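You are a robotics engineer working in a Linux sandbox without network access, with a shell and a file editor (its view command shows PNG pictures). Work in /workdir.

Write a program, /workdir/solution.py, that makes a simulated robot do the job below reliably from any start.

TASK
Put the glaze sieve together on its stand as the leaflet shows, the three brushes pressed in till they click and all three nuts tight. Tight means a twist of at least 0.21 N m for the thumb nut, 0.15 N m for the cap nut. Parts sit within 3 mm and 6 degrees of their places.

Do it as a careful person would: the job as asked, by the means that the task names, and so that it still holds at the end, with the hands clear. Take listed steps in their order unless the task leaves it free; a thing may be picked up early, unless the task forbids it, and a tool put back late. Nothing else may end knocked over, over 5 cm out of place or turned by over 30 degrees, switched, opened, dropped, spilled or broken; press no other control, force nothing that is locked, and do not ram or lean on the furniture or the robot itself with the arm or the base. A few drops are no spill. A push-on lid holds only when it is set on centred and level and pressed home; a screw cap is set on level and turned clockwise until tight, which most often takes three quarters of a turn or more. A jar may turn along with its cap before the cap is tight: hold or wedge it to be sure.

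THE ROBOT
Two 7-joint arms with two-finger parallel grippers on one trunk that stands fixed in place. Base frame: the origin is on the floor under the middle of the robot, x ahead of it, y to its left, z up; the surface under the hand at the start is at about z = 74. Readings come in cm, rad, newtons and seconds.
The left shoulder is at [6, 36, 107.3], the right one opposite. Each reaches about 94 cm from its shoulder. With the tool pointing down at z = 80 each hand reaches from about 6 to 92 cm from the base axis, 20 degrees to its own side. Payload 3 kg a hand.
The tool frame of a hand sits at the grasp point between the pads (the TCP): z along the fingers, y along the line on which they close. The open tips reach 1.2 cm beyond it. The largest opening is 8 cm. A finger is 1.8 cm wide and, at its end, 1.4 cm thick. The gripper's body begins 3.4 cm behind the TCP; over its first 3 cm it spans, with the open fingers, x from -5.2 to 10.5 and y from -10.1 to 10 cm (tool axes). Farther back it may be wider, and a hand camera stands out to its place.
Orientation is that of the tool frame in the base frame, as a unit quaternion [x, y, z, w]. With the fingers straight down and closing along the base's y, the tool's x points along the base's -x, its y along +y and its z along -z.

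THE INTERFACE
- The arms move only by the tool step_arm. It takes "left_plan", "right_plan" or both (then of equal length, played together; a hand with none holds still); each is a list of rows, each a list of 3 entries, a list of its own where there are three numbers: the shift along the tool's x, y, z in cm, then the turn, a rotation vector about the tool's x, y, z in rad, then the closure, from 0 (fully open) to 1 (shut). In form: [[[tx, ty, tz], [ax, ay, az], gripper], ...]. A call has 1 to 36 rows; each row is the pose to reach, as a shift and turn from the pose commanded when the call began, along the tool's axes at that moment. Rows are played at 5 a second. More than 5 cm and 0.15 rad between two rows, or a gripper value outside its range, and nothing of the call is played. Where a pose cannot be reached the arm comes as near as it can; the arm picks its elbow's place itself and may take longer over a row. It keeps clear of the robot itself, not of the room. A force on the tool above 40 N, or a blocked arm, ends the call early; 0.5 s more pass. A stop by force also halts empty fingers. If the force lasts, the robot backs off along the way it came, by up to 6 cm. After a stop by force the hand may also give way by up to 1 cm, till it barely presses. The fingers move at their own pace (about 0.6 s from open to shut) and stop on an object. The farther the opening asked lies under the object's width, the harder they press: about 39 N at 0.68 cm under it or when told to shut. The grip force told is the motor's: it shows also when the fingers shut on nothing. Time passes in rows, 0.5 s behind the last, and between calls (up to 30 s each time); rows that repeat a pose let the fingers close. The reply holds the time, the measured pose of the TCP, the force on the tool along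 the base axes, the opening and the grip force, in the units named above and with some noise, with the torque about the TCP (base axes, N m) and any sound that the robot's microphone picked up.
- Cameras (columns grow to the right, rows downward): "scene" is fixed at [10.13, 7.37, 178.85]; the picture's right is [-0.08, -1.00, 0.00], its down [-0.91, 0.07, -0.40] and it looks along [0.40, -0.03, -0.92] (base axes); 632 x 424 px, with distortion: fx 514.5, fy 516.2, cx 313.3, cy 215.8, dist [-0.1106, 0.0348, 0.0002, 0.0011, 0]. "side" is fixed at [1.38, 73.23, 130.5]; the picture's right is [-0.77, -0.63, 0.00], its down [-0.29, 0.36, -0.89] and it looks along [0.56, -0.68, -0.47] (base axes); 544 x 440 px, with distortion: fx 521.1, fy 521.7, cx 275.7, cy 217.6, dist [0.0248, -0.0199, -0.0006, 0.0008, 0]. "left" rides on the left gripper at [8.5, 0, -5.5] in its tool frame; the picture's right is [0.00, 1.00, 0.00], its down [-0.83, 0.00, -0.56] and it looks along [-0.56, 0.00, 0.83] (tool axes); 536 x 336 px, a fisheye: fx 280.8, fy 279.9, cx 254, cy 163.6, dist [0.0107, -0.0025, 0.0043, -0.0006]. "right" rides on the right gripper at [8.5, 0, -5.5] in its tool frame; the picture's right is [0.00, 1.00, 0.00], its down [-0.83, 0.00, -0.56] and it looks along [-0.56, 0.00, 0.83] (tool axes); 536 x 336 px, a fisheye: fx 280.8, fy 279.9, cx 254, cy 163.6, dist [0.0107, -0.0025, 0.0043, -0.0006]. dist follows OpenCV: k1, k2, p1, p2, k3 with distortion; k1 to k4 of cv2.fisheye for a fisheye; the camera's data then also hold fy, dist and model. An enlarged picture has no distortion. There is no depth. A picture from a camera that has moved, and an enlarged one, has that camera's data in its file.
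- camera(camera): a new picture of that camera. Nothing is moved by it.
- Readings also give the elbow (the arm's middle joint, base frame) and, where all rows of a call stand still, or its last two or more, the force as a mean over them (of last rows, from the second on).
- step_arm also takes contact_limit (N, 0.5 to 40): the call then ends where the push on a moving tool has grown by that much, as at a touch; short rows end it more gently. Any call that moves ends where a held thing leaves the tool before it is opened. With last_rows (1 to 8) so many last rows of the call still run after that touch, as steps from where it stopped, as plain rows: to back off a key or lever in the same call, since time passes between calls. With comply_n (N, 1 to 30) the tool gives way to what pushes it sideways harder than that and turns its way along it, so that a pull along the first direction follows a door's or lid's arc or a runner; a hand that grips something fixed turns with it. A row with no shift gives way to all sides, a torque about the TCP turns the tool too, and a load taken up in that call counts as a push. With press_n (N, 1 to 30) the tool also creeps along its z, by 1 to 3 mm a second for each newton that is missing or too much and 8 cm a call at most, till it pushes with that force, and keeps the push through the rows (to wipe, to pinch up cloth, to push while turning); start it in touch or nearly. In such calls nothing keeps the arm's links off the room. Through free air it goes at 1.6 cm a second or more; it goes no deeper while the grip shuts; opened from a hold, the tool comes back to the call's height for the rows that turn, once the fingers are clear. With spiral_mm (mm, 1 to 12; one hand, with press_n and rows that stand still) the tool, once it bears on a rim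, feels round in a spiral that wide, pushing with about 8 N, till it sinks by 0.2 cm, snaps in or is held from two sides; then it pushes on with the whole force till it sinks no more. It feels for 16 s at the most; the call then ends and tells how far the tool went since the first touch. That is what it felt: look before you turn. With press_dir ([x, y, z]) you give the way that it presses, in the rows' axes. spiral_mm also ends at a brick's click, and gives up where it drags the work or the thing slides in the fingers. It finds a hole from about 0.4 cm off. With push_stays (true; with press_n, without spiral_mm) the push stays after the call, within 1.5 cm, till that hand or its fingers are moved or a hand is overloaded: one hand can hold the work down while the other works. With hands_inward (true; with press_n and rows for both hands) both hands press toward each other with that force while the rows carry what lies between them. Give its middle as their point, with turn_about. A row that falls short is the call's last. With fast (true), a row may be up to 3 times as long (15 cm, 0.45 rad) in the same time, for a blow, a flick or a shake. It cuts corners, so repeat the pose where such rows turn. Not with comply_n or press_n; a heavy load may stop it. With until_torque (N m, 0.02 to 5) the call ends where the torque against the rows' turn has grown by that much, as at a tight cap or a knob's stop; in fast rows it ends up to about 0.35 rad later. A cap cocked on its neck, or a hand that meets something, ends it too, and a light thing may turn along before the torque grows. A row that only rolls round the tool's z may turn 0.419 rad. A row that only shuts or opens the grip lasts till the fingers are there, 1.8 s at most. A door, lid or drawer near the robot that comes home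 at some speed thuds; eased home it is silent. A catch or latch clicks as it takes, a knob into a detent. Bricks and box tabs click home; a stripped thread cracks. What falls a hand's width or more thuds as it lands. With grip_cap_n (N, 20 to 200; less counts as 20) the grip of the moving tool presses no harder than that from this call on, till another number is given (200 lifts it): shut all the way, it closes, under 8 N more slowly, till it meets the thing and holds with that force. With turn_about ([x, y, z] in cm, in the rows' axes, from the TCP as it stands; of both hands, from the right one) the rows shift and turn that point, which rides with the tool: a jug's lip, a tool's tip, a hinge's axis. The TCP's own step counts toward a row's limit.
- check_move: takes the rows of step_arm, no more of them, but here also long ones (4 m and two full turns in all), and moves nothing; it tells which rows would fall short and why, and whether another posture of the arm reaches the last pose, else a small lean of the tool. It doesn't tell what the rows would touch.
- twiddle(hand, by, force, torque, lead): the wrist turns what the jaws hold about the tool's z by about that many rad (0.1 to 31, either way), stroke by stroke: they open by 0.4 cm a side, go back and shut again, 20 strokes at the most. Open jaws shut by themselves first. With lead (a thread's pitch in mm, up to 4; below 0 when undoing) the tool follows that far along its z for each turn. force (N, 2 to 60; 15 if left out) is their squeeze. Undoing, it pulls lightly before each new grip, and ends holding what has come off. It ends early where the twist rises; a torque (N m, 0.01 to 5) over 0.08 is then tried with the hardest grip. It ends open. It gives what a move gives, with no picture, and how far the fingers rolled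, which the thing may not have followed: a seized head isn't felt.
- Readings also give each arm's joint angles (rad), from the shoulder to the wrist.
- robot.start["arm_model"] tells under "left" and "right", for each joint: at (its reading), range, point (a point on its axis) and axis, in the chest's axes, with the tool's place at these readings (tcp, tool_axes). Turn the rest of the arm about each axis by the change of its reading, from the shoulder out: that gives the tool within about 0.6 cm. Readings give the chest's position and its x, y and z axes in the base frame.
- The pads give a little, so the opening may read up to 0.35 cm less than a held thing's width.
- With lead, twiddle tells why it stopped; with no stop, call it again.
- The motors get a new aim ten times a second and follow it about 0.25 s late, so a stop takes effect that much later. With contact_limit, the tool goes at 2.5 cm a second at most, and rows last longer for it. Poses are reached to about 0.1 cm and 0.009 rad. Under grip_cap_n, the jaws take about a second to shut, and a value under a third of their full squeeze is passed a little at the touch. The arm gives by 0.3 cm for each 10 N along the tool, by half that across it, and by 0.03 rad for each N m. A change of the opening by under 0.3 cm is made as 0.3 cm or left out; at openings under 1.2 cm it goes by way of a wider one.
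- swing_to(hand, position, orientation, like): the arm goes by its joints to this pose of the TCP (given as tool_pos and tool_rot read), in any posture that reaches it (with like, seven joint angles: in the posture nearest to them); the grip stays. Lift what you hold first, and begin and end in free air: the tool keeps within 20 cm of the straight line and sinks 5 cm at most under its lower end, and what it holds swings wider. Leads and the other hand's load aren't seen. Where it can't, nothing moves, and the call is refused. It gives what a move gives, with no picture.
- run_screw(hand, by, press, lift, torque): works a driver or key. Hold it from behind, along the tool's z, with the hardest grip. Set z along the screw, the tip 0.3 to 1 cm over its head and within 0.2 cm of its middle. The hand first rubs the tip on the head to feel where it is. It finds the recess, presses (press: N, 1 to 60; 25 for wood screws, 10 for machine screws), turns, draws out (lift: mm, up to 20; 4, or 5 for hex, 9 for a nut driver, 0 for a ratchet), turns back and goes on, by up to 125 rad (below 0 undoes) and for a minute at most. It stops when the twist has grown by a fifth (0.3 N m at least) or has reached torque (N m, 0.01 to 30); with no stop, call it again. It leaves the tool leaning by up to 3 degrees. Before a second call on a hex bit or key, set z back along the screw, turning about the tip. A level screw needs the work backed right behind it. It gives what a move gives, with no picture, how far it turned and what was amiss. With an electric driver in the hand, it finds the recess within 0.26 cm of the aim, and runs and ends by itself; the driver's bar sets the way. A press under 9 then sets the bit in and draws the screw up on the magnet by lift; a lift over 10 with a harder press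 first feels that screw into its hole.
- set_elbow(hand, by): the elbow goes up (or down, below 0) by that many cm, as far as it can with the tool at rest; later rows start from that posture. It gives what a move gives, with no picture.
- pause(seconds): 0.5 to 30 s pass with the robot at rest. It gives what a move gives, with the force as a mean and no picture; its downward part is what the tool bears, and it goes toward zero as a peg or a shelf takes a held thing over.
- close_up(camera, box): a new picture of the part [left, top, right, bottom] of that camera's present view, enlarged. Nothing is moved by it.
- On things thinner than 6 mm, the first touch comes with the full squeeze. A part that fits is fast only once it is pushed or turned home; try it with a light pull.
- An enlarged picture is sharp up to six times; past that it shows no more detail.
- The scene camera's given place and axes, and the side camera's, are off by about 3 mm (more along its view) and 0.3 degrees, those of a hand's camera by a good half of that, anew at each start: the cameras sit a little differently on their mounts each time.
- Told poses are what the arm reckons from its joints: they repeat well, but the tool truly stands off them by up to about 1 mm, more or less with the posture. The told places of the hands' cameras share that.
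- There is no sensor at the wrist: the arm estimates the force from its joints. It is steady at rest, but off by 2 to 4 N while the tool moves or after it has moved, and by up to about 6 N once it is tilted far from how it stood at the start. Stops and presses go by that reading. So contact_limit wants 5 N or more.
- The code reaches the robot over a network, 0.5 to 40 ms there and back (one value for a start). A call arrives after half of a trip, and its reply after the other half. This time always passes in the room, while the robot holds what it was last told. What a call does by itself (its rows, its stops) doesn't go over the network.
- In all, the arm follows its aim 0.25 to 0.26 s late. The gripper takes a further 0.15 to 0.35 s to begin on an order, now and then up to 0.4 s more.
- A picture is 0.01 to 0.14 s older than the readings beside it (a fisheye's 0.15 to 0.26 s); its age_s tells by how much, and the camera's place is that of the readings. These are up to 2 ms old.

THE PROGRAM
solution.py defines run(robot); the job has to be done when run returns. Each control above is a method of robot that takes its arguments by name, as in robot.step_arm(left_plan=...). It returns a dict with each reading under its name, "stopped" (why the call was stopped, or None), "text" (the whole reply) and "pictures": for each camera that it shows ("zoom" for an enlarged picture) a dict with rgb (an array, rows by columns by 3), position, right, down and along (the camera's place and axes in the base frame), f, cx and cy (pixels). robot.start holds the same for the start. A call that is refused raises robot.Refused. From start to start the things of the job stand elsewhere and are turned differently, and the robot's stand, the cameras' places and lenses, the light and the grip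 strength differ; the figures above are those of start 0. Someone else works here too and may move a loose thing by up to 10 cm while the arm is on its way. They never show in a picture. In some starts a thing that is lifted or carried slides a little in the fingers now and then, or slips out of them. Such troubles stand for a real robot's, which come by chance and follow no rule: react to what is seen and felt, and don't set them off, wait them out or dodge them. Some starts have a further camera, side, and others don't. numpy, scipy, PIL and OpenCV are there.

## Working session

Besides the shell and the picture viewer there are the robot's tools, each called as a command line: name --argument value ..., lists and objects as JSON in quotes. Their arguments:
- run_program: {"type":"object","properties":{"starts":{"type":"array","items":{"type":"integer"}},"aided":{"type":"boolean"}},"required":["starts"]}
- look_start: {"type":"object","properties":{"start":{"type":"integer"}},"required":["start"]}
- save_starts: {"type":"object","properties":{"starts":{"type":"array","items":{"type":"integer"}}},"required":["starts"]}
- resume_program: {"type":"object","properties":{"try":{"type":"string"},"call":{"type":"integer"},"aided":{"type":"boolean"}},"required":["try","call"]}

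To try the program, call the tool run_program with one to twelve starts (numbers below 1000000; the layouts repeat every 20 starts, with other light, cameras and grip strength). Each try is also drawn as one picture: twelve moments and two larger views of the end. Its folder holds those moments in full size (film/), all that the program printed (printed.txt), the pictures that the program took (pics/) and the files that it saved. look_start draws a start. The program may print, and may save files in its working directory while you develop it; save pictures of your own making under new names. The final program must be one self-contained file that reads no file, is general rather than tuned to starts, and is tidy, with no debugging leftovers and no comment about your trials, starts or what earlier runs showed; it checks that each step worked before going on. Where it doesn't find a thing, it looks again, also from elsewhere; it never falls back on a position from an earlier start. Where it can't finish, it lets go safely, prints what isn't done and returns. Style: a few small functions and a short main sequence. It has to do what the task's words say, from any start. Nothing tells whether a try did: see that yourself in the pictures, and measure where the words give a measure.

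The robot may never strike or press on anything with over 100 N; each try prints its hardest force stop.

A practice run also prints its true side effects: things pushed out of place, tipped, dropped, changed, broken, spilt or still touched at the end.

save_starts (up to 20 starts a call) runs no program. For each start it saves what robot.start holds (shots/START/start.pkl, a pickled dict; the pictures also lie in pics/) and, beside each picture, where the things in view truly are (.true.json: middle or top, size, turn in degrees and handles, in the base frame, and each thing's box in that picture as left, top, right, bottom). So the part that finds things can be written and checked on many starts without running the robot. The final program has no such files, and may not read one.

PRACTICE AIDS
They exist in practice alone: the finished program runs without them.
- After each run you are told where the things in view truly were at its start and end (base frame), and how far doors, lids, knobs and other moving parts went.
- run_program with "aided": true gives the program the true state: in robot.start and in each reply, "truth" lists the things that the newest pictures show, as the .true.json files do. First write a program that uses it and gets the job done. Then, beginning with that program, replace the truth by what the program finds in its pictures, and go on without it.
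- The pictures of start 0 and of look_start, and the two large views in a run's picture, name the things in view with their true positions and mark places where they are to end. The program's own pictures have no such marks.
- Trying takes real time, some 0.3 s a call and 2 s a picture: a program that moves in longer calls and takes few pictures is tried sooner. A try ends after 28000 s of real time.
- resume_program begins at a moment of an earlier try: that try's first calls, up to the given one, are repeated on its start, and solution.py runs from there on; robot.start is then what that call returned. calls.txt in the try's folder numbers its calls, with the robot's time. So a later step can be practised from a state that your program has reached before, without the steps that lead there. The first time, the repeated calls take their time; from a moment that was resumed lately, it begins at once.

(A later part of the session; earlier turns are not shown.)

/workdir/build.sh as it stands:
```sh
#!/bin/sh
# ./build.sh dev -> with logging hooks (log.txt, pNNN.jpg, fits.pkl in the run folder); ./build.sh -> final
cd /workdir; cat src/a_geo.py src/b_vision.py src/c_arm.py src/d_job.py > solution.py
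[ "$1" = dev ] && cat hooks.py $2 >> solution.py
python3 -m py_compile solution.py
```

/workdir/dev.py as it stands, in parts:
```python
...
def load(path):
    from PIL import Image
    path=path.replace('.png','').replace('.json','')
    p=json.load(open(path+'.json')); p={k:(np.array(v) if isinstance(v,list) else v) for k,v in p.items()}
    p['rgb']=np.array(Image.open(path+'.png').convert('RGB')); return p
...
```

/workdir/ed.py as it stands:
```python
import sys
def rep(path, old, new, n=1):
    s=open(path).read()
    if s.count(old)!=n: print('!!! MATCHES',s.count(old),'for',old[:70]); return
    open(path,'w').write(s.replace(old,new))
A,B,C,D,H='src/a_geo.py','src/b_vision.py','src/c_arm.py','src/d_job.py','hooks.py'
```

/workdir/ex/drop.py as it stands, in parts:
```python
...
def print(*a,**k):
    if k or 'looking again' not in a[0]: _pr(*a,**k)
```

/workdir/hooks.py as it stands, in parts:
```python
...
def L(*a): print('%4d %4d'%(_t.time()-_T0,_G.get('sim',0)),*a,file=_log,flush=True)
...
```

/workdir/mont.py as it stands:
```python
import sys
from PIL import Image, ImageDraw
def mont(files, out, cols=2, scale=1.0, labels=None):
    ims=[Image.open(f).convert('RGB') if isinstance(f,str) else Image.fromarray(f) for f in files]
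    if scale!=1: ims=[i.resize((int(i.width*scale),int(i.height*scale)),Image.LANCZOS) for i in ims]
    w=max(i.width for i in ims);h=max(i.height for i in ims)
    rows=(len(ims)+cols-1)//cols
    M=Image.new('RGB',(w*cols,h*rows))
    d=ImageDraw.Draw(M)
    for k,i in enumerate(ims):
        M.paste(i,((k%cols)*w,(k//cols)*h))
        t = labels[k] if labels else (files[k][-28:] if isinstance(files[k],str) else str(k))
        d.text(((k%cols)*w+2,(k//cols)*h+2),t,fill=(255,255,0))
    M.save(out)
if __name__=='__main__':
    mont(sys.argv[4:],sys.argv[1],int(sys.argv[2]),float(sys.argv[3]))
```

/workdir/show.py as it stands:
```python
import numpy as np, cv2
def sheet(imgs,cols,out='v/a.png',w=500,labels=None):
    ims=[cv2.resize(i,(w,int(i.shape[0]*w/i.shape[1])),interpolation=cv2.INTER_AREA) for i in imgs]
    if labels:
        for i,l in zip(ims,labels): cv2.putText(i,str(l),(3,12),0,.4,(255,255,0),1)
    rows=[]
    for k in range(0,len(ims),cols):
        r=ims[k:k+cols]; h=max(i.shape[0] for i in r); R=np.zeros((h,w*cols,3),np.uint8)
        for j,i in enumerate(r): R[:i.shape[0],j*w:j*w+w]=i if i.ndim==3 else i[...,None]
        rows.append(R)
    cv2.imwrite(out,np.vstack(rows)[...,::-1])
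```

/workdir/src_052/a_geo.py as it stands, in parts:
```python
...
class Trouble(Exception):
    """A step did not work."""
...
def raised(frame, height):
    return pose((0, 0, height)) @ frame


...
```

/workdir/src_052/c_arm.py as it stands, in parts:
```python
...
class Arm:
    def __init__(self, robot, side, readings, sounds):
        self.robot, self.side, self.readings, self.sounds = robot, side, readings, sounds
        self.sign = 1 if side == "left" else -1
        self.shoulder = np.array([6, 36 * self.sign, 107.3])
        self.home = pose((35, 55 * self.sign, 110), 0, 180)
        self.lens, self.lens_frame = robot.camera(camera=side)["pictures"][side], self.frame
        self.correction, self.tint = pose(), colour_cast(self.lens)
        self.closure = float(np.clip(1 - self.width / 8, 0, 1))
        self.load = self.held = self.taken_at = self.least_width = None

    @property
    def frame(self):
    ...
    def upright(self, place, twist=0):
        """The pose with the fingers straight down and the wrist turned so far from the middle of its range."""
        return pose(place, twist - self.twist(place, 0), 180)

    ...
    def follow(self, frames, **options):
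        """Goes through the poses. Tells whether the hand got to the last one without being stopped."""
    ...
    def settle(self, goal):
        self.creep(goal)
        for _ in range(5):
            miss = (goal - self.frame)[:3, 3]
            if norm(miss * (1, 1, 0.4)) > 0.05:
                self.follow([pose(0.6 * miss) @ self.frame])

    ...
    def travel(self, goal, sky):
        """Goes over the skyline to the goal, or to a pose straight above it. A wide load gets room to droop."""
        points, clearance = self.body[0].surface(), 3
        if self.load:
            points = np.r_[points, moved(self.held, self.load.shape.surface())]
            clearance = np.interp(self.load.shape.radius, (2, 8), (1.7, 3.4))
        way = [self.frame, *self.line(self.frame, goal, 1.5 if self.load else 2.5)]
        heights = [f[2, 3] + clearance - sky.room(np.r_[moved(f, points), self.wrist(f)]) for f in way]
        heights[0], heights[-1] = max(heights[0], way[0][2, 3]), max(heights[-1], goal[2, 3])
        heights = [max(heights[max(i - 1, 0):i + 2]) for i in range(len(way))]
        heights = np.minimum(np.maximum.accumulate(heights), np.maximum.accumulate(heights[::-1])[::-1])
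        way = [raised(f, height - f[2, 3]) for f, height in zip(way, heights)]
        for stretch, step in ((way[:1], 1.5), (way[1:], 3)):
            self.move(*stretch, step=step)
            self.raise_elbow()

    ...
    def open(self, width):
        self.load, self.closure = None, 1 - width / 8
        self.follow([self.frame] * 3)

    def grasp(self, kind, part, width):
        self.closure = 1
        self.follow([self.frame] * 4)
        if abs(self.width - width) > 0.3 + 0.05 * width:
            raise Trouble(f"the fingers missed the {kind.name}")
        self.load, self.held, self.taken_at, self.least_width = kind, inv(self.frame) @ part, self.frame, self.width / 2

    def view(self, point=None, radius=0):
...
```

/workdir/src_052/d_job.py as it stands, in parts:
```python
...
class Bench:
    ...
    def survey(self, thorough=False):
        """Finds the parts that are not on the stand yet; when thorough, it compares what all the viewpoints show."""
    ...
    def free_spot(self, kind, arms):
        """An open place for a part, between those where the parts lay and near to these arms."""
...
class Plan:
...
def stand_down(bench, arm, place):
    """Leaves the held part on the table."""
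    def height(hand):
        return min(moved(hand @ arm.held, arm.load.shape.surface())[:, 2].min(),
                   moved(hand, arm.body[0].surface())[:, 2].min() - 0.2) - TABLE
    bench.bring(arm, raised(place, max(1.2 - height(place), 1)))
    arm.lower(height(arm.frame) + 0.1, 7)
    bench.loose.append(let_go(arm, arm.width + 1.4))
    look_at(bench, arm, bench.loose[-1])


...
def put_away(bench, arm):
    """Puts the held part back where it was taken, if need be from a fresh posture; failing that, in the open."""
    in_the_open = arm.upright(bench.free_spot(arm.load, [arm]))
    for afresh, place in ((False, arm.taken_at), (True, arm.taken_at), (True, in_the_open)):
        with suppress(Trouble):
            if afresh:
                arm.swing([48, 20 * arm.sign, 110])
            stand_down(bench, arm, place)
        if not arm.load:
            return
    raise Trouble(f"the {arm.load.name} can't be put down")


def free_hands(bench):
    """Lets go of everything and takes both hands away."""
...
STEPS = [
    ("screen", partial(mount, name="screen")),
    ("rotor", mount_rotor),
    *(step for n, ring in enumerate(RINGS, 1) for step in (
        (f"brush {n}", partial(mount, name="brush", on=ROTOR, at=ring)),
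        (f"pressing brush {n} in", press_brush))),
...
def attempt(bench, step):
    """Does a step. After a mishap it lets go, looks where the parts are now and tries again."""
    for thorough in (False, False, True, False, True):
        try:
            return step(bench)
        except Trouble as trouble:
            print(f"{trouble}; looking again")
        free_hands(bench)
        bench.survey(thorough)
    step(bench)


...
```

View /workdir/v/a.png

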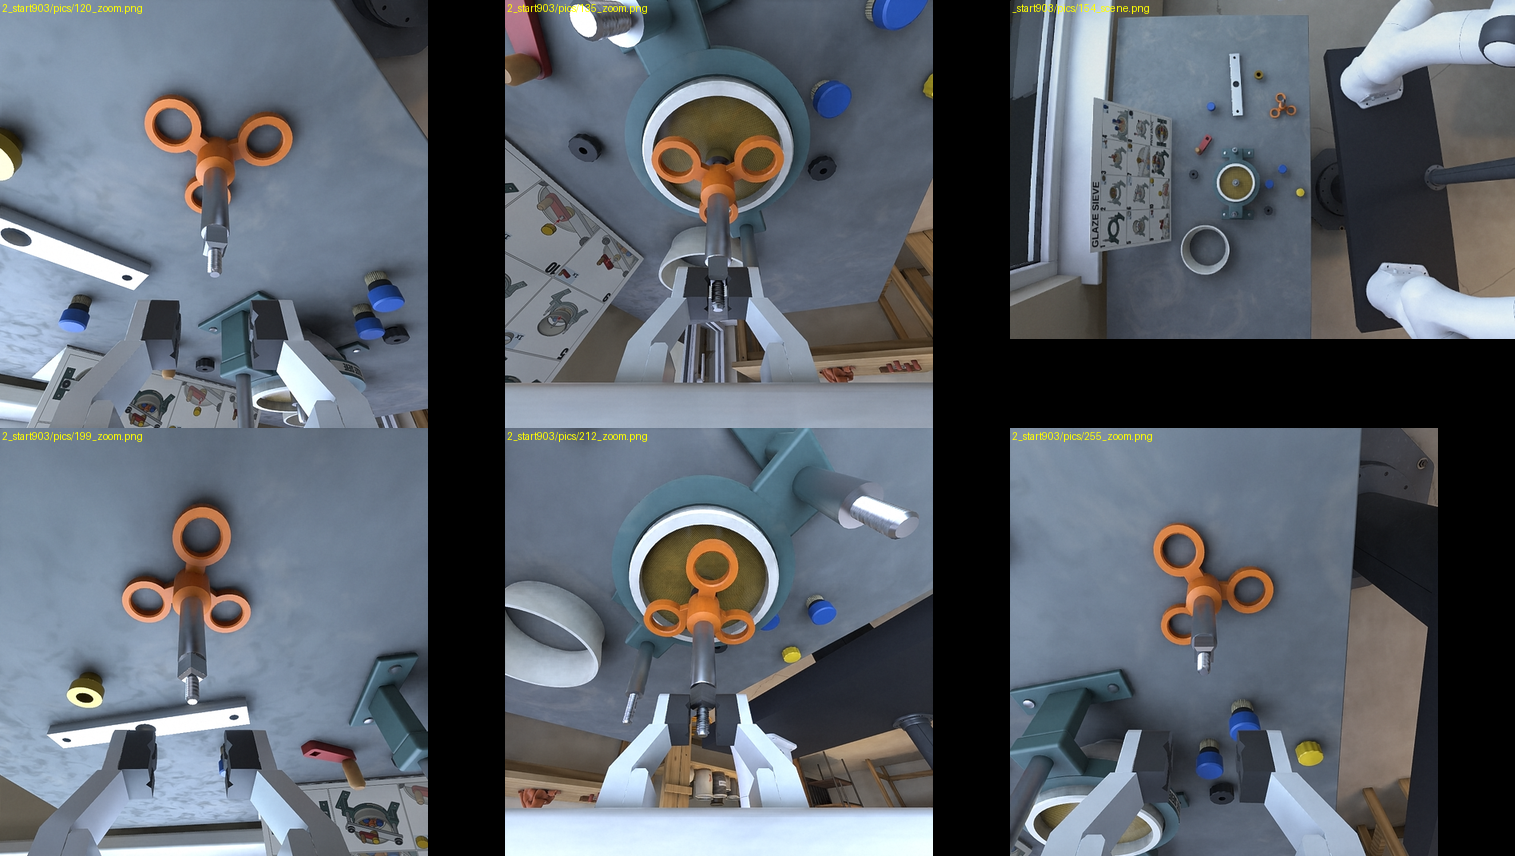

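```bash
cd /workdir && ls ex && cat > ex/rot.py <<'EOF'

del STEPS[2:]
EOF
./build.sh dev ex/rot.py
```

```text
cd.py
drag.py
drop.py
elbow.py
fault.py
five.py
helper.py
hop.py
press.py
quick.py
square.py
wrist.py
```

run_program --starts '[903]' --aided true

```text
start 903: the program ran to its end; ended at 182 s after 128 calls; force stops 0; side effects: none; picture: runs/053_start903/film.png
truly, at the start (base frame, cm): mesh screen middle [47.4, 21.7, 75.8], turned 177.0 degrees; brush rotor middle [35.3, -29.8, 78.9], turned -66.0 degrees; sieve hopper middle [64.8, 14.8, 77.0], turned -106.0 degrees; sieve bridge middle [49.6, -39.6, 74.6], turned -92.0 degrees; brass bush middle [41.5, -41.8, 75.1], turned 61.0 degrees; sieve crank middle [62.7, -19.7, 76.3], turned 52.0 degrees; sieve brush middle [41.9, -3.9, 75.7], turned 15.0 degrees; sieve brush middle [37.0, -8.4, 75.7], turned 79.0 degrees; sieve brush middle [58.7, -32.1, 75.7], turned -149.0 degrees; thumb nut middle [67.0, -10.0, 74.7], turned 107.0 degrees; thumb nut middle [43.2, 4.7, 74.7], turned 90.0 degrees; cap nut middle [31.8, -0.1, 74.9], turned -104.0 degrees; leaflet middle [84.6, -10.3, 87.3], turned -95.0 degrees; catch bowl middle [52.6, -5.3, 76.3], turned -6.0 degrees
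truly, at the end (base frame, cm): mesh screen middle [52.6, -5.4, 82.2], turned 170.0 degrees; brush rotor middle [53.1, -4.7, 87.1], turned -36.0 degrees; sieve hopper middle [64.8, 14.8, 77.0], turned -106.0 degrees; sieve bridge middle [49.6, -39.6, 74.6], turned -92.0 degrees; brass bush middle [41.5, -41.8, 75.1], turned 61.0 degrees; sieve crank middle [62.7, -19.7, 76.3], turned 52.0 degrees; sieve brush middle [41.9, -3.9, 75.7], turned 15.0 degrees; sieve brush middle [37.0, -8.4, 75.7], turned 79.0 degrees; sieve brush middle [58.7, -32.1, 75.7], turned -149.0 degrees; thumb nut middle [67.0, -10.0, 74.7], turned 107.0 degrees; thumb nut middle [43.2, 4.7, 74.7], turned 90.0 degrees; cap nut middle [31.8, -0.1, 74.9], turned -104.0 degrees
The sieve is together.
real 193 s
```

```bash
cd /workdir && W=220 ./lg 053 903 "MOUNT rotor" 40; cat lib.py | head -80
```

```text
 130 110 === MOUNT rotor call 92
 142 124 elbow left [35.09, 55.07, 109.84] [-0.37 -0.66 -0.19]
 142 124 in_reach plan_to_seat 150 rotor 1.5 right [ 34. -30. 81. 34. 0. -10.] [ 53. -5. 89. 64. 0. -10.]
 148 134 elbow right [34.44, -30.23, 87.99] [-0.78 -1.08 1.38]
 154 137 recognise p049 rotor r2 0.71 [ 34.5 -30.15 74. ] y24.4 t0.0
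 154 137 look_at ok 0.10
 159 147 pick_up ok
 163 150 elbow right [34.53, -30.15, 84.16] [-0.65 -0.27 1.18]
 171 157 elbow right [52.68, -5.4, 94.11] [-2.12 -0.17 2.69]
 175 160 fit aim p050 ROTOR 0.77 [52.61 -5.41 85.57] y53.7 t0.4 d [ 0.07 -0.05 -0.15] ERR [ 0.02 -0.1 -0.09] y-36 t1
 175 160 fit find_seat p050 SCREEN 0.81 [52.64 -5.44 80.37] y-6.4 t0.0 d [ 0.04 -0.09 -0.03] ERR [ 0.04 -0.04 -0.03] y170 t0
 175 160 aim goal [ 52.6 -5.42 89.26 63.69 0.3 -10.37] held [ 1.27 -0.08 6.94]
 178 163 fit aim p051 ROTOR 0.79 [52.65 -5.4 84.68] y53.7 t0.4 d [-0.01 0.05 -0.02] ERR [ 0.03 -0.05 -0.07] y-36 t0
 178 163 fit find_seat p051 SCREEN 0.82 [52.63 -5.42 80.37] y-6.4 t0.0 d [ 0.03 -0.07 -0.03] ERR [ 0.03 -0.02 -0.03] y170 t0
 178 163 aim goal [ 52.59 -5.42 89.24 63.67 0.11 -10.18] held [ 1.23 -0.04 6.94]
 184 168 step_arm 120 right {'cl': 10} [52.66, -5.4, 89.17] F [-1.3, -1.5, 3.0] w 1.33 []
 185 169 set_in ok
 189 173 fit is_seated p052 ROTOR 0.78 [52.62 -5.47 82.12] y53.7 t0.1 d [-0. -0.05 -0.08] ERR [ 0.01 -0.09 -0.13] y-36 t0
 189 173 fit is_seated p052 ROTOR 0.78 [52.62 -5.46 82.12] y53.6 t0.2 d [-0. -0.05 -0.01] ERR [ 0.01 -0.08 -0.13] y-36 t0
 189 173 leave_seated ok
 193 181 elbow right [34.95, -54.96, 109.88] [-2.86 0.9 2.43]
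 193 181 free_hands ok
import pickle,glob,time,sys
from show import sheet
from dev import load
for f in ('a_geo','b_vision'): exec(open(f'/workdir/src/{f}.py').read())
np.set_printoptions(precision=2,suppress=True,linewidth=160)
K=[0,1,3,4,5,6,8,9,13,15,18]
def data(k): return pickle.load(open(f'/workdir/data/{k}.pkl','rb'))
SH={'mesh screen':SCREEN,'brush rotor':ROTOR,'sieve hopper':HOPPER,'sieve bridge':BRIDGE,'brass bush':BUSH,'sieve crank':CRANK,'sieve brush':BRUSH,'thumb nut':NUT,'cap nut':CAP}
def tpose(t):
    F=pose(t['centre'][:2]+[t['foot_top_z'][0]],t['yaw'])
    if t['name']=='brush rotor': F=F@pose((0,-.82,0),90)
    if t['name']=='sieve crank': F=F@pose((-2.55,0,0))
    return F
def H(pr):
    F=np.eye(4); F[:3,3],F[:3,:3]=pr; return F
def draw(pic,things,others=(),s=2,crop=False):
    im=cv2.resize(np.uint8(pic.rgb.clip(0,255)),None,fx=s,fy=s,interpolation=cv2.INTER_CUBIC); U=[]
    for sh,F in things:
        p,_=sh.edges(.1*sh.radius**.5,moved(inv(F),pic.eye)); p=moved(F,p); p=p[pic.frames(p)]; p=p[pic.unhidden(p,list(things)+list(others))]
        for u in (pic.project(p)+.5)*s-.5: cv2.circle(im,tuple(np.rint(u*8).astype(int)),9,(0,255,0),-1,cv2.LINE_AA,3); U.append(u)
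    if crop and U:
        U=np.array(U); c=(U.min(0)+U.max(0))/2; r=np.ptp(U,axis=0).max()*.6; im=cv2.getRectSubPix(im,(int(2*r),int(2*r)),tuple(c))
    return im
def calib(k):
    D=data(k); C={}
    for h in ('left','right'):
        e=D[h][1]; F=H(e['pose']); p=Picture(e['zoom']); G,s=fit(p,pads(e['w']),F,(.2,.2,.2,.15,.15,.15),pivot=pose(p.eye)); C[h]=inv(G)@F
    return C
def handpose(d):
    r,dn,al=(np.array(d[k]) for k in ('right','down','along')); a=np.arctan2(.562,.827)
    x=-np.cos(a)*dn-np.sin(a)*al; z=-np.sin(a)*dn+np.cos(a)*al; R=np.c_[x,r,z]; return H((d['position']-R@[8.5,0,-5.5],R))
def loadall(p):
    out=[]
    with open(p,'rb') as f:
        while True:
            try: out.append(pickle.load(f))
            except EOFError: return out
def runfits(run,k): return [dict(e,dir=f'/workdir/runs/{run}_start{k}') for e in loadall(f'/workdir/runs/{run}_start{k}/fits.pkl')]
def picof(e):
    p=Picture(dict(e['data'],rgb=cv2.imread(e['dir']+'/p%03d.jpg'%e['n'])[...,::-1])); p.eye,p.axes=e['eye'],e['axes']; return p
def othersof(e): return [(globals()[a] if isinstance(a,str) else gripper(round(a,1)),b) for a,b in e['others']]
```

```bash
cd /workdir && cat > solution.py <<'EOF'
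def run(robot):
    print([l for l in robot.start["text"].splitlines() if not l.startswith(("left_","chest"))])
    for cam in ("right",):
        r = robot.camera(camera=cam)
        print([t for t in r.get("truth", []) if "rotor" in t["name"]])
EOF
```

```text
(no output)
```

resume_program --try "052_start903" --call 114 --aided true

```text
start 903: the program ran to its end; ended at 163 s after 1 calls; force stops 0; side effects: sv rotor is still touched; picture: runs/054_start903/film.png
truly, at the start (base frame, cm): mesh screen middle [47.4, 21.7, 75.8], turned 177.0 degrees; brush rotor middle [35.3, -29.8, 78.9], turned -66.0 degrees; sieve hopper middle [64.8, 14.8, 77.0], turned -106.0 degrees; sieve bridge middle [49.6, -39.6, 74.6], turned -92.0 degrees; brass bush middle [41.5, -41.8, 75.1], turned 61.0 degrees; sieve crank middle [62.7, -19.7, 76.3], turned 52.0 degrees; sieve brush middle [41.9, -3.9, 75.7], turned 15.0 degrees; sieve brush middle [37.0, -8.4, 75.7], turned 79.0 degrees; sieve brush middle [58.7, -32.1, 75.7], turned -149.0 degrees; thumb nut middle [67.0, -10.0, 74.7], turned 107.0 degrees; thumb nut middle [43.2, 4.7, 74.7], turned 90.0 degrees; cap nut middle [31.8, -0.1, 74.9], turned -104.0 degrees; leaflet middle [84.6, -10.3, 87.3], turned -95.0 degrees; catch bowl middle [52.6, -5.3, 76.3], turned -6.0 degrees
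truly, at the end (base frame, cm): mesh screen middle [52.6, -5.3, 82.2], turned 170.0 degrees; brush rotor middle [52.9, -4.6, 88.3], turned -25.0 degrees; sieve hopper middle [64.8, 14.8, 77.0], turned -106.0 degrees; sieve bridge middle [49.6, -39.6, 74.6], turned -92.0 degrees; brass bush middle [41.5, -41.8, 75.1], turned 61.0 degrees; sieve crank middle [62.7, -19.7, 76.3], turned 52.0 degrees; sieve brush middle [41.9, -3.9, 75.7], turned 15.0 degrees; sieve brush middle [37.0, -8.4, 75.7], turned 79.0 degrees; sieve brush middle [58.7, -32.1, 75.7], turned -149.0 degrees; thumb nut middle [67.0, -10.0, 74.7], turned 107.0 degrees; thumb nut middle [43.2, 4.7, 74.7], turned 90.0 degrees; cap nut middle [31.8, -0.1, 74.9], turned -104.0 degrees; catch bowl middle [52.6, -5.3, 76.3], turned -6.0 degrees; leaflet middle [84.6, -10.3, 87.3], turned -95.0 degrees
['time_s: 162.6', 'right_tool_pos: [52.58, -5.37, 92.67]', 'right_tool_rot: [-0.528, 0.845, 0.048, 0.072]', 'right_ft_force: [-1.0, -0.4, -0.8]', 'right_torque: [0.01, -0.1, 0.07]', 'right_width: 0.88', 'right_grasp_force: 32.2', 'right_joint angles: [-2.042, -0.213, 2.618, 2.279, 0.377, 0.56, -0.833]', 'right_elbow: [15.9, -25.7, 136.7]', "right joints allow a turn about the tool's z of: [3.316, -2.793]"]
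[{'name': 'brush rotor', 'centre': [52.9, -4.6, 88.3], 'size': [9.1, 8.1, 9.7], 'yaw': -25.0, 'tilt': 0, 'foot_top_z': [83.5, 93.2]}]
```

resume_program --try "052_start903" --call 121 --aided true

```text
start 903: the program ran to its end; ended at 176 s after 1 calls; force stops 0; side effects: sv rotor is still touched; picture: runs/055_start903/film.png
truly, at the start (base frame, cm): mesh screen middle [47.4, 21.7, 75.8], turned 177.0 degrees; brush rotor middle [35.3, -29.8, 78.9], turned -66.0 degrees; sieve hopper middle [64.8, 14.8, 77.0], turned -106.0 degrees; sieve bridge middle [49.6, -39.6, 74.6], turned -92.0 degrees; brass bush middle [41.5, -41.8, 75.1], turned 61.0 degrees; sieve crank middle [62.7, -19.7, 76.3], turned 52.0 degrees; sieve brush middle [41.9, -3.9, 75.7], turned 15.0 degrees; sieve brush middle [37.0, -8.4, 75.7], turned 79.0 degrees; sieve brush middle [58.7, -32.1, 75.7], turned -149.0 degrees; thumb nut middle [67.0, -10.0, 74.7], turned 107.0 degrees; thumb nut middle [43.2, 4.7, 74.7], turned 90.0 degrees; cap nut middle [31.8, -0.1, 74.9], turned -104.0 degrees; leaflet middle [84.6, -10.3, 87.3], turned -95.0 degrees; catch bowl middle [52.6, -5.3, 76.3], turned -6.0 degrees
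truly, at the end (base frame, cm): mesh screen middle [52.6, -5.3, 82.2], turned 170.0 degrees; brush rotor middle [35.2, -29.6, 78.9], turned -56.0 degrees; sieve hopper middle [64.8, 14.8, 77.0], turned -106.0 degrees; sieve bridge middle [49.6, -39.6, 74.6], turned -92.0 degrees; brass bush middle [41.5, -41.8, 75.1], turned 61.0 degrees; sieve crank middle [62.7, -19.7, 76.3], turned 52.0 degrees; sieve brush middle [41.9, -3.9, 75.7], turned 15.0 degrees; sieve brush middle [37.0, -8.4, 75.7], turned 79.0 degrees; sieve brush middle [58.7, -32.1, 75.7], turned -149.0 degrees; thumb nut middle [67.0, -10.0, 74.7], turned 107.0 degrees; thumb nut middle [43.2, 4.7, 74.7], turned 90.0 degrees; cap nut middle [31.8, -0.1, 74.9], turned -104.0 degrees; catch bowl middle [52.6, -5.3, 76.3], turned -6.0 degrees
['time_s: 175.5', 'right_tool_pos: [34.48, -30.1, 83.99]', 'right_tool_rot: [-0.296, 0.951, 0.024, 0.087]', 'right_ft_force: [-1.2, -1.0, -0.5]', 'right_torque: [0.03, -0.07, 0.13]', 'right_width: 0.48', 'right_grasp_force: 32.2', 'right_joint angles: [-0.26, -0.148, 0.761, 3.03, 1.241, 0.12, -1.33]', 'right_elbow: [8.7, -30.8, 139.4]', "right joints allow a turn about the tool's z of: [3.491, -2.269]", "stopped in row 2 (right hand): the force on the tool changed by as much as was asked; the commanded pose now lies on the row's line, as far along as the tool got"]
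[{'name': 'brush rotor', 'centre': [35.2, -29.6, 78.9], 'size': [9.1, 8.1, 9.7], 'yaw': -56.0, 'tilt': 0, 'foot_top_z': [74.0, 83.7]}]
```

resume_program --try "052_start903" --call 183 --aided true

```text
start 903: the program ran to its end; ended at 268 s after 1 calls; force stops 0; side effects: sv rotor is still touched; picture: runs/056_start903/film.png
truly, at the start (base frame, cm): mesh screen middle [47.4, 21.7, 75.8], turned 177.0 degrees; brush rotor middle [35.3, -29.8, 78.9], turned -66.0 degrees; sieve hopper middle [64.8, 14.8, 77.0], turned -106.0 degrees; sieve bridge middle [49.6, -39.6, 74.6], turned -92.0 degrees; brass bush middle [41.5, -41.8, 75.1], turned 61.0 degrees; sieve crank middle [62.7, -19.7, 76.3], turned 52.0 degrees; sieve brush middle [41.9, -3.9, 75.7], turned 15.0 degrees; sieve brush middle [37.0, -8.4, 75.7], turned 79.0 degrees; sieve brush middle [58.7, -32.1, 75.7], turned -149.0 degrees; thumb nut middle [67.0, -10.0, 74.7], turned 107.0 degrees; thumb nut middle [43.2, 4.7, 74.7], turned 90.0 degrees; cap nut middle [31.8, -0.1, 74.9], turned -104.0 degrees; leaflet middle [84.6, -10.3, 87.3], turned -95.0 degrees; catch bowl middle [52.6, -5.3, 76.3], turned -6.0 degrees
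truly, at the end (base frame, cm): mesh screen middle [52.5, -5.3, 82.2], turned 170.0 degrees; brush rotor middle [51.7, -5.3, 87.4], turned 85.0 degrees; sieve hopper middle [64.8, 14.8, 77.0], turned -106.0 degrees; sieve bridge middle [49.6, -39.6, 74.6], turned -92.0 degrees; brass bush middle [41.5, -41.8, 75.1], turned 61.0 degrees; sieve crank middle [62.7, -19.7, 76.3], turned 52.0 degrees; sieve brush middle [41.9, -3.9, 75.7], turned 15.0 degrees; sieve brush middle [37.0, -8.4, 75.7], turned 79.0 degrees; sieve brush middle [58.7, -32.1, 75.7], turned -149.0 degrees; thumb nut middle [67.0, -10.0, 74.7], turned 107.0 degrees; thumb nut middle [43.2, 4.7, 74.7], turned 90.0 degrees; cap nut middle [31.8, -0.1, 74.9], turned -104.0 degrees; catch bowl middle [52.6, -5.3, 76.3], turned -6.0 degrees; leaflet middle [84.6, -10.3, 87.3], turned -95.0 degrees
['time_s: 267.5', 'right_tool_pos: [52.59, -5.39, 92.68]', 'right_tool_rot: [0.88, -0.467, -0.078, -0.041]', 'right_ft_force: [-0.4, -0.5, 0.8]', 'right_torque: [0.02, -0.02, 0.15]', 'right_width: 0.48', 'right_grasp_force: 32.2', 'right_joint angles: [0.316, 0.236, 0.232, 2.173, 0.18, 0.756, -1.756]', 'right_elbow: [19.9, -29.5, 136.1]', "right joints allow a turn about the tool's z of: [4.014, -1.92]"]
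[{'name': 'brush rotor', 'centre': [51.7, -5.3, 87.4], 'size': [9.1, 8.1, 9.7], 'yaw': 85.0, 'tilt': 0, 'foot_top_z': [82.5, 92.2]}]
```

```bash
cd /workdir && ./build.sh && cat > t70.py <<'EOF'
import glob,re,collections
import numpy as np
D=collections.defaultdict(list)
for f in sorted(glob.glob('runs/0[3-5]*_start*/log.txt')):
    for l in open(f):
        m=re.search(r'fit aim p\d+ (\w+) ([\d.]+) .* t([\d.]+) d \[(.*?)\]',l)
        if m: D[m[1]].append((float(m[4].split()[2]),float(m[2]),float(m[3]),f[5:-8]))
for k,v in D.items():
    v.sort(); print(k,len(v),v[:4],'| tilt',sorted(v,key=lambda x:-x[2])[:2])
EOF
python3 t70.py; grep -h "shifted" runs/0[3-5]*/printed.txt | sort | uniq -c; grep -l "shifted" runs/0[3-5]*/printed.txt; python3 mont.py v/a.png 3 0.8 runs/053_start903/p050.jpg runs/052_start903/pics/135_zoom.png runs/052_start903/pics/212_zoom.png
```

```text
SCREEN 250 [(-0.7, 0.83, 0.3, '041_start507'), (-0.6, 0.84, 0.2, '041_start508'), (-0.52, 0.84, 0.4, '051_start819'), (-0.5, 0.84, 0.3, '039_start303')] | tilt [(-0.37, 0.84, 1.0, '051_start805'), (-0.13, 0.83, 1.0, '044_start612')]
STAND 12 [(0.0, 0.63, 0.0, '030_start104'), (0.0, 0.64, 0.0, '030_start100'), (0.0, 0.65, 0.0, '030_start114'), (0.0, 0.66, 0.0, '030_start100')] | tilt [(0.0, 0.63, 0.0, '030_start104'), (0.0, 0.64, 0.0, '030_start100')]
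ROTOR 269 [(-0.51, 0.78, 0.2, '041_start511'), (-0.47, 0.67, 0.5, '039_start319'), (-0.43, 0.74, 0.5, '033_start109'), (-0.38, 0.77, 1.2, '044_start511')] | tilt [(-0.38, 0.77, 1.2, '044_start511'), (-0.08, 0.69, 1.2, '041_start501')]
BRUSH 643 [(-0.53, 0.45, 4.0, '051_start819'), (-0.49, 0.44, 3.6, '051_start819'), (-0.35, 0.82, 0.6, '044_start609'), (-0.31, 0.77, 1.9, '034_start109')] | tilt [(-0.05, 0.62, 6.2, '039_start300'), (0.04, 0.81, 6.2, '039_start300')]
HOPPER 196 [(-0.73, 0.73, 3.0, '037_start211'), (-0.7, 0.68, 1.8, '038_start210'), (-0.69, 0.73, 2.4, '049_start705'), (-0.68, 0.74, 2.6, '045_start700')] | tilt [(-0.67, 0.76, 3.7, '051_start811'), (-0.67, 0.73, 3.6, '044_start511')]
BRIDGE 206 [(-0.53, 0.82, 3.9, '037_start206'), (-0.47, 0.8, 4.0, '035_start218'), (-0.46, 0.79, 4.2, '037_start204'), (-0.46, 0.85, 4.1, '045_start704')] | tilt [(-0.46, 0.79, 4.2, '037_start204'), (-0.46, 0.85, 4.1, '045_start704')]
BUSH 196 [(-0.48, 0.79, 2.1, '035_start213'), (-0.17, 0.85, 0.7, '045_start701'), (-0.16, 0.85, 0.7, '044_start617'), (-0.12, 0.85, 0.8, '045_start710')] | tilt [(-0.48, 0.79, 2.1, '035_start213'), (0.06, 0.82, 1.5, '044_start501')]
NUT 386 [(-0.53, 0.72, 4.9, '035_start213'), (-0.45, 0.76, 1.7, '044_start619'), (-0.45, 0.76, 3.1, '044_start612'), (-0.39, 0.76, 2.1, '044_start619')] | tilt [(-0.53, 0.72, 4.9, '035_start213'), (-0.45, 0.76, 3.1, '044_start612')]
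CRANK 264 [(-0.14, 0.74, 1.4, '051_start831'), (-0.13, 0.77, 1.3, '040_start406'), (-0.13, 0.8, 1.2, '045_start710'), (-0.12, 0.74, 1.8, '040_start433')] | tilt [(-0.04, 0.7, 6.3, '039_start308'), (-0.02, 0.76, 5.9, '035_start210')]
CAP 246 [(-0.29, 0.75, 1.1, '051_start809'), (-0.25, 0.79, 1.9, '044_start511'), (-0.17, 0.83, 1.6, '044_start617'), (-0.16, 0.84, 0.3, '049_start711')] | tilt [(-0.06, 0.65, 3.5, '034_start101'), (-0.06, 0.69, 3.3, '034_start101')]
      2 the brush has shifted in the fingers; looking again
      3 the rotor has shifted in the fingers; looking again
runs/041_start507/printed.txt
runs/051_start819/printed.txt
runs/052_start903/printed.txt
```

View /workdir/v/a.png

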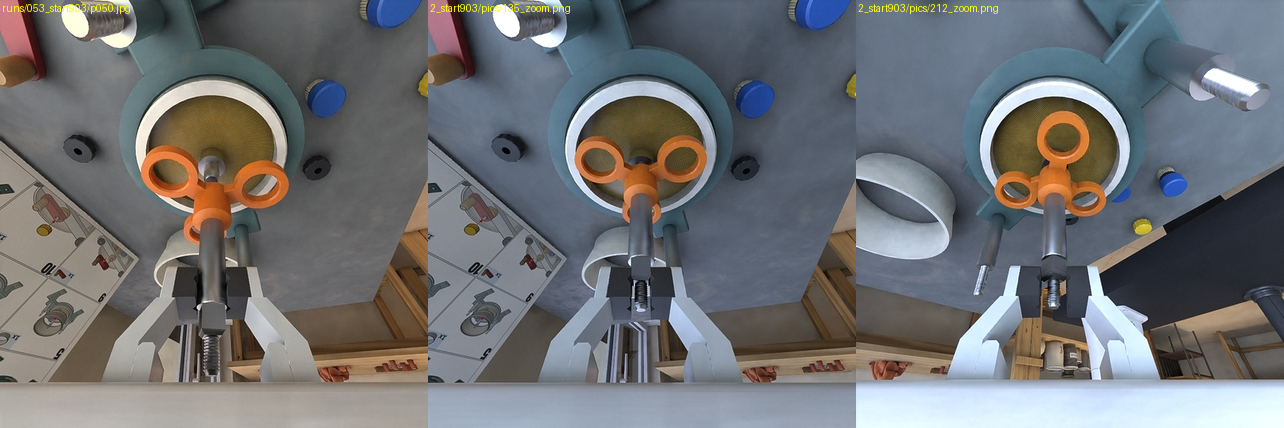

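```bash
cd /workdir && for s in 902 914; do ls runs/052_start$s/pics/*.png | xargs -n1 basename | tr '\n' ' ' | sed 's/_zoom.png//g' | cut -c200-; echo; done
```

```text
050 051 052 053 054 055 056 058 059 060 061 062 063 064 065 066 067 068 069 070 072 073 074 075 076 087 103 116 128 131 145 157 168 171 179 189 199 202 210 232 243_scene.png 244 245 246 247 248 249 250 251 252 253 254 255 256 257 258 259 260 261 262 263 264 265 266 268 269 270 271 272 273 283 294 297 304 325 336 339 348 370 380 383 391 402 411 414 426 434 443 446 455 476 489 492 499 506 513 518 523 533 544 547 556 563 570 578 583 589 591 599 610 613 624 632 641 644 651 654 662 679 683 688 692 699 706 714 

050 051 052 053 054 056 057 058 059 060 061 062 063 064 065 066 067 068 070 071 072 073 074 075 076 086 098 102 110 123 135 138 151 160 171 174 182 200 210 213 222 241 251 254 260 286 296 299 307 318 324 332 342 345 352 361 370 373 383 407 417 420 428 435 441 447 453 474 485 489 496 503 514 519 524 531 533 540 549 552 565 574 582 585 590 593 599 602 616 620_scene.png 621 622 623 624 632 640 643 651 654 661 676 681 686 694 702 714 
```

```bash
cd /workdir && P=runs/052_start902/pics; Q=runs/052_start914/pics; python3 - <<EOF
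from show import sheet
import cv2
fs=["$P/232_zoom.png","$P/243_scene.png","$P/283_zoom.png","$Q/574_zoom.png"]+["$Q/%d_zoom.png"%n for n in (582,585,593,602,616,640,643,654)]
sheet([cv2.imread(f)[...,::-1] for f in fs],4,'v/a.png',360,[f[-21:] for f in fs])
EOF
cat $P/232_zoom.json; echo; grep -n "camera" runs/052_start902/calls.txt
```

```text
{"position": [73.41, -30.28, 83.06], "right": [-0.7671, 0.6415, 0.0002], "down": [0.2285, 0.273, 0.9345], "along": [0.5994, 0.7169, -0.356], "f": 705.5, "cx": 254.2, "cy": 487.5, "age_s": 0.234}
1:1 0.1 s camera
2:2 0.1 s camera
9:9 11.8 s camera
13:13 19.9 s camera
31:31 46.8 s camera
210:210 311.6 s camera
```

View /workdir/v/a.png

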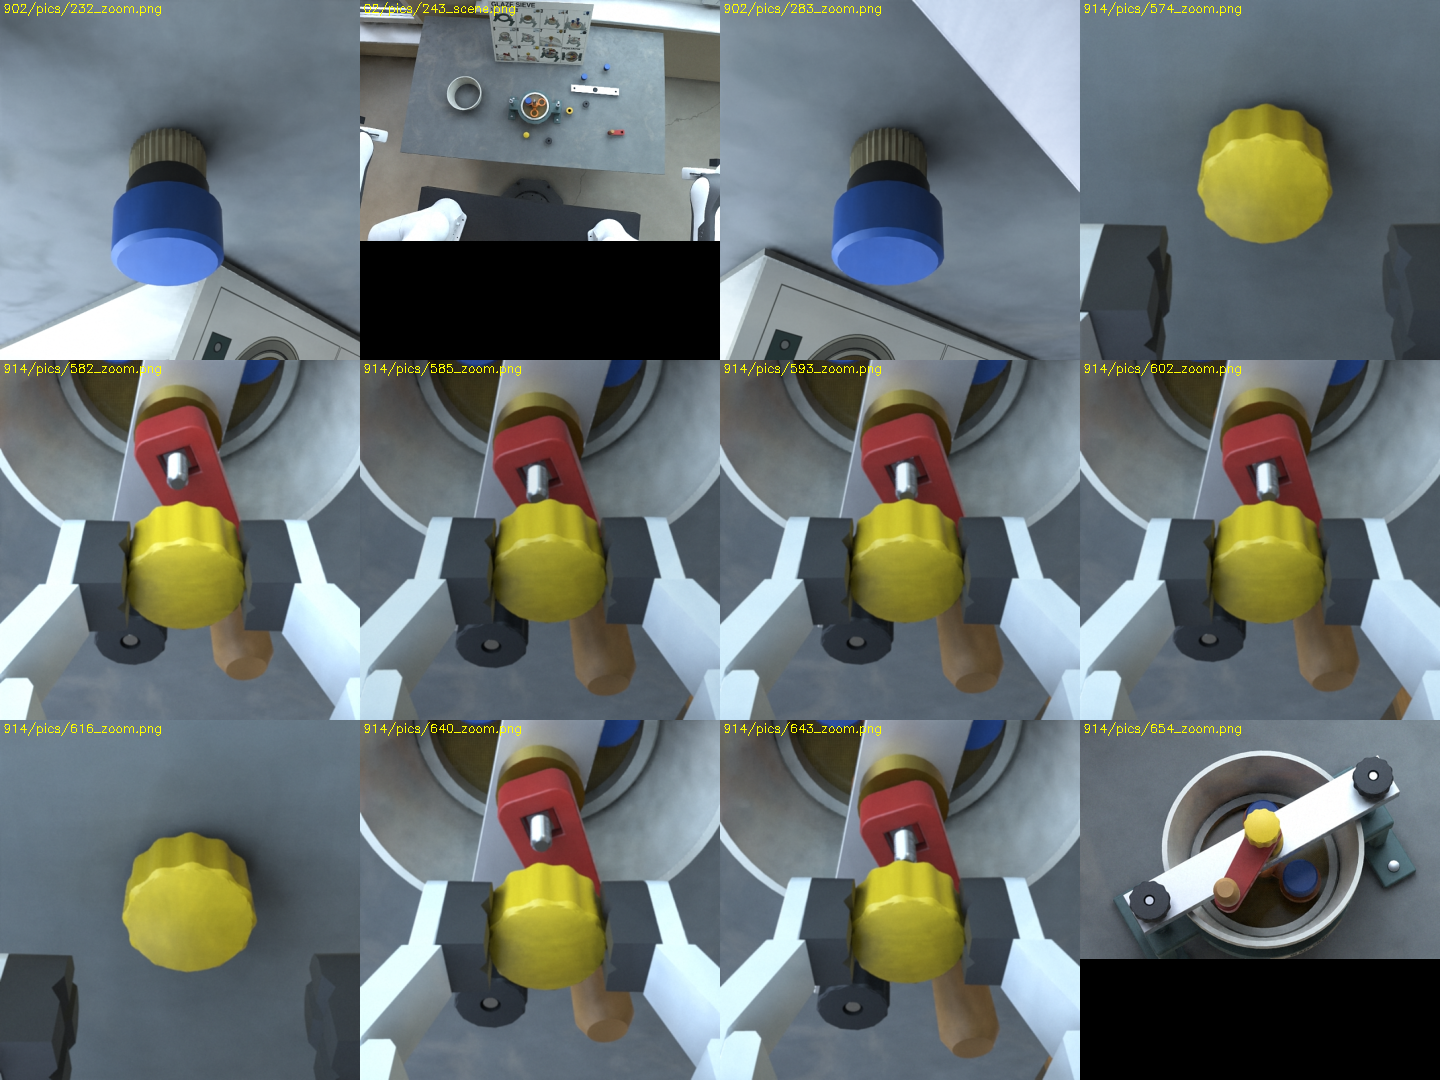

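```bash
cd /workdir && cat > /tmp/e2.py <<'EOF'
from ed import *
rep(C, "        self.load = self.held = self.taken_at = self.least_width = None\n",
       "        self.load = self.held = self.taken_at = self.least_width = None\n        self.sag = 0  # how much lower the load may hang than is known\n", 1)
rep(C, "clearance = np.interp(self.load.shape.radius, (2, 8), (1.7, 3.4))\n", "clearance = np.interp(self.load.shape.radius, (2, 8), (1.7, 3.4)) + self.sag\n", 1)
rep(C, "        self.load, self.held, self.taken_at, self.least_width = kind, inv(self.frame) @ part, self.frame, self.width / 2\n",
       "        self.load, self.held, self.taken_at = kind, inv(self.frame) @ part, self.frame\n        self.least_width, self.sag = min(self.width / 2, 0.3), 0\n", 1)
rep(D, "raised(place, max(1.2 - height(place), 1)))", "raised(place, max(1.2 - height(place), 1) + arm.sag))", 1)
rep(D, """    in_the_open = arm.upright(bench.free_spot(arm.load, [arm]))
""", """    arm.sag = min(arm.load.shape.radius, 4)
    in_the_open = arm.upright(bench.free_spot(arm.load, [arm]))
""", 1)
rep(D, '''    for thorough in (False, False, True, False, True):
        try:
            return step(bench)
        except Trouble as trouble:
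            print(f"{trouble}; looking again")
        free_hands(bench)
        bench.survey(thorough)
    step(bench)
''', '''    for mishaps in range(7):
        try:
            if mishaps:
                free_hands(bench)
                bench.survey(thorough=mishaps in (3, 5))
            return step(bench)
        except Trouble as trouble:
            print(f"Mishap: {trouble}.")
    raise Trouble("this step keeps going wrong")
''', 1)
EOF
PYTHONPATH=. python3 /tmp/e2.py && diff -r src src_052; cat ex/fault.py; cat ex/drop.py; W=200 ./lg 041 507 "MOUNT rotor" 40
```

```text
diff -r src/c_arm.py src_052/c_arm.py
39d38
<         self.sag = 0  # how much lower the load may hang than is known
167c166
<             clearance = np.interp(self.load.shape.radius, (2, 8), (1.7, 3.4)) + self.sag
---
>             clearance = np.interp(self.load.shape.radius, (2, 8), (1.7, 3.4))
199,200c198
<         self.load, self.held, self.taken_at = kind, inv(self.frame) @ part, self.frame
<         self.least_width, self.sag = min(self.width / 2, 0.3), 0
---
>         self.load, self.held, self.taken_at, self.least_width = kind, inv(self.frame) @ part, self.frame, self.width / 2
diff -r src/d_job.py src_052/d_job.py
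329c329
<     bench.bring(arm, raised(place, max(1.2 - height(place), 1) + arm.sag))
---
>     bench.bring(arm, raised(place, max(1.2 - height(place), 1)))
518d517
<     arm.sag = min(arm.load.shape.radius, 4)
743c742
<     for mishaps in range(7):
---
>     for thorough in (False, False, True, False, True):
745,747d743
<             if mishaps:
<                 free_hands(bench)
<                 bench.survey(thorough=mishaps in (3, 5))
750,751c746,749
<             print(f"Mishap: {trouble}.")
<     raise Trouble("this step keeps going wrong")
---
>             print(f"{trouble}; looking again")
>         free_hands(bench)
>         bench.survey(thorough)
>     step(bench)
# forces put_away (first and later ways), short tightening
_F={'hopper':0,'bush':1,'bridge':1,'cap nut':2}
_si=set_in
def set_in(bench,plan,seat):
    n=plan.part.kind.name
    if n in _F:
        _G['skip']=_F.pop(n); bench.bring(plan.arm, raised(plan.place, plan.part.kind.rise + 1.6)); raise Trouble('forced '+n)
    return _si(bench,plan,seat)
_sd=stand_down
def stand_down(bench,arm,place):
    if _G.get('skip'): _G['skip']-=1; raise Trouble('forced')
    return _sd(bench,arm,place)
def tighten(bench, arm, nut, pitch, torque, height):
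    close_on(bench, arm, nut)
    arm.call("twiddle", hand=arm.side, by=3.5, force=15, torque=torque, lead=pitch)
    find_nut(arm, nut)
    close_on(bench, arm, nut)
def tighten(bench, arm, nut, pitch, torque, height): pass
def point_crank(bench, arm, crank): pass
_rng=np.random.default_rng(int(_t.time()*1e3)+_os.getpid()); _G['drop']=False; _G['budget']=None
_m2=mount
def mount(bench,name,*a,**k):
    _G['drop']=name if name not in('screen',) and _rng.random()<(.3 if name=='brush' else .8) else None; return _m2(bench,name,*a,**k)
_si=set_in
def set_in(bench,plan,seat):
    if _G['drop']==plan.part.kind.name: _G['drop']=False; _G['budget']=int(_rng.integers(4,14))
    return _si(bench,plan,seat)
_fo=Arm.follow
def _follow(s,frames,**o):
    n=_G['budget']
    if n is None or not s.load: return _fo(s,frames,**o)
    if len(frames)<n: _G['budget']=max(n-len(frames)-2,1); return _fo(s,frames,**o)
    _G['budget']=None; P=s.plan((list(frames[:n+2])+[frames[:n+2][-1]]*4)[:n+4]); rows=P[s.side+'_plan']
    for r in rows[n-1:]: r[2]=1-(s.width+_rng.uniform(.3,.9))/8
    s.call('step_arm',**P); name=s.load.name; z=(s.frame@s.held)[2,3]; s.load=None
    s.closure=1-(s.width+.5)/8; _fo(s,[s.frame]*3)
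    r=s.robot.camera(camera=s.side); T=[t for t in r['truth'] if name in t['name'] and (name=='rotor' or 'rotor' not in t['name'])]
    L('DROPPED',name,'from h%.1f'%(z-74),s.frame[:2,3],[(t['centre'],t['tilt']) for t in sorted(T,key=lambda t:norm(t['centre'][:2]-s.frame[:2,3]))[:1]])
    raise Trouble(f'the {name} slipped')
Arm.follow=_follow
_pr=print
def print(*a,**k):
    if k or 'looking again' not in a[0]: _pr(*a,**k)
 386 188 === MOUNT rotor call 138
 404 196 elbow left [50.64, 12.31, 88.26] [-0.21 0.24 0.68]
 407 202 in_reach plan_to_seat 150 rotor 0.9 right [ 43. -11. 81. 95. 0. 0.] [51. 12. 89. 69. 0. 0.]
 418 214 recognise p050 rotor r2 0.67 [ 42.94 -11.05 74. ] y84.9 t0.0
 418 214 look_at ok 0.08
 422 220 pick_up ok
 432 228 fit aim p051 ROTOR 0.39 [50.66 12.14 85.35] y58.0 t1.0 d [-0.01 -0.15 -0.31] 
 432 228 aim TROUBLE the rotor has shifted in the fingers
 432 228 set_in TROUBLE the rotor has shifted in the fingers
 443 237 step_arm 161 right {'cl': 7} [36.35, -11.52, 82.37] F [0.1, -1.1, 2.0] w 1.29 ["row 3 (right hand): CONTACT
 450 242 recognise p052 rotor r2 0.68 [ 36.34 -11.54 74. ] y65.4 t0.0
 450 242 look_at ok 1.66
 450 242 stand_down ok
 454 251 free_hands ok
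 545 251 in_reach plan_to_seat 150 rotor 1.0 right [ 36. -11. 81. 96. 0. 0.] [51. 12. 89. 89. 0. 0.]
 553 294 recognise p081 rotor r2 0.69 [ 36.37 -11.54 74. ] y65.6 t0.0
 553 294 look_at ok 0.08
 556 300 pick_up ok
 565 308 elbow right [50.65, 12.28, 92.6] [0.8 0.48 0.03]
 568 310 fit aim p082 ROTOR 0.69 [50.78 12.42 85.54] y59.1 t0.6 d [ 0.1 0.04 -0.1 ] 
 568 310 fit find_seat p082 SCREEN 0.75 [50.66 12.3 80.4 ] y-20.6 t0.0 d [-0.01 -0.04 0. ] 
 568 310 aim goal [50.66 12.29 89.07 89.06 0.4 0.45] held [-0.07 -0.05 6.87]
 571 312 fit aim p083 ROTOR 0.70 [50.6 12.24 84.74] y59.1 t0.5 d [ 0. -0.02 0. ] 
 571 312 fit find_seat p083 SCREEN 0.76 [50.66 12.3 80.4 ] y-20.6 t0.0 d [ 0. -0.01 0. ] 
 571 312 aim goal [50.65 12.31 89.07 89.01 0.1 0.39] held [-0.04 -0.02 6.87]
 576 317 step_arm 221 right {'cl': 10} [50.65, 12.29, 89.03] F [-0.5, -1.7, 4.5] w 1.37 []
 577 318 set_in ok
 581 323 fit is_seated p084 ROTOR 0.71 [50.66 12.32 82.15] y59.2 t0.2 d [ 0. 0.02 -0.05] 
 582 323 fit is_seated p084 ROTOR 0.71 [50.66 12.32 82.12] y59.2 t0.2 d [ 0. 0.02 -0.04] 
 582 323 leave_seated ok
 582 323 === MOUNT brush 1 call 226
 597 335 elbow right [35.05, -54.95, 110.03] [-0.46 -0.67 -0.11]
 597 335 in_reach plan_to_seat 64 brush 3.3 left [ 42. 2. 77. -120. 0. 10.] [52. 15. 84. 59. 0. 10.]
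 605 350 recognise p085 brush r2 0.77 [42.16 2.22 74. ] y0.0 t0.0
 605 350 look_at ok 0.09
 607 354 pick_up ok
 618 368 fit aim p086 BRUSH 0.75 [52.37 15.02 84.5 ] y179.2 t0.5 d [ 0.03 -0.01 -0.09] 
 619 368 fit find_seat p086 ROTOR 0.65 [50.62 12.37 82.2 ] y59.5 t0.0 d [-0.04 0.07 0. ] 
 619 368 aim goal [52.29 15.21 84.43 59.31 0.34 9.54] held [-0.58 -0.03 3.43]
 621 370 fit aim p087 BRUSH 0.73 [52.33 15.28 83.72] y179.2 t1.7 d [0.03 0.01 0.13] 
```

```bash
cd /workdir && cat > ex/slid.py <<'EOF'

del STEPS[2:]
_S=[2.2,3.1]
_gr=Arm.grasp
def _grasp(s,kind,part,width):
    if kind.name=='rotor' and _S:
        d=_S.pop(0); s.settle(raised(s.frame,d)); s.closure=1; s.follow([s.frame]*4); L('SLID',d,s.width)
        return _gr(s,kind,raised(part,d),s.width)
    return _gr(s,kind,part,width)
Arm.grasp=_grasp
EOF
./build.sh dev ex/slid.py
```

```text
(no output)
```

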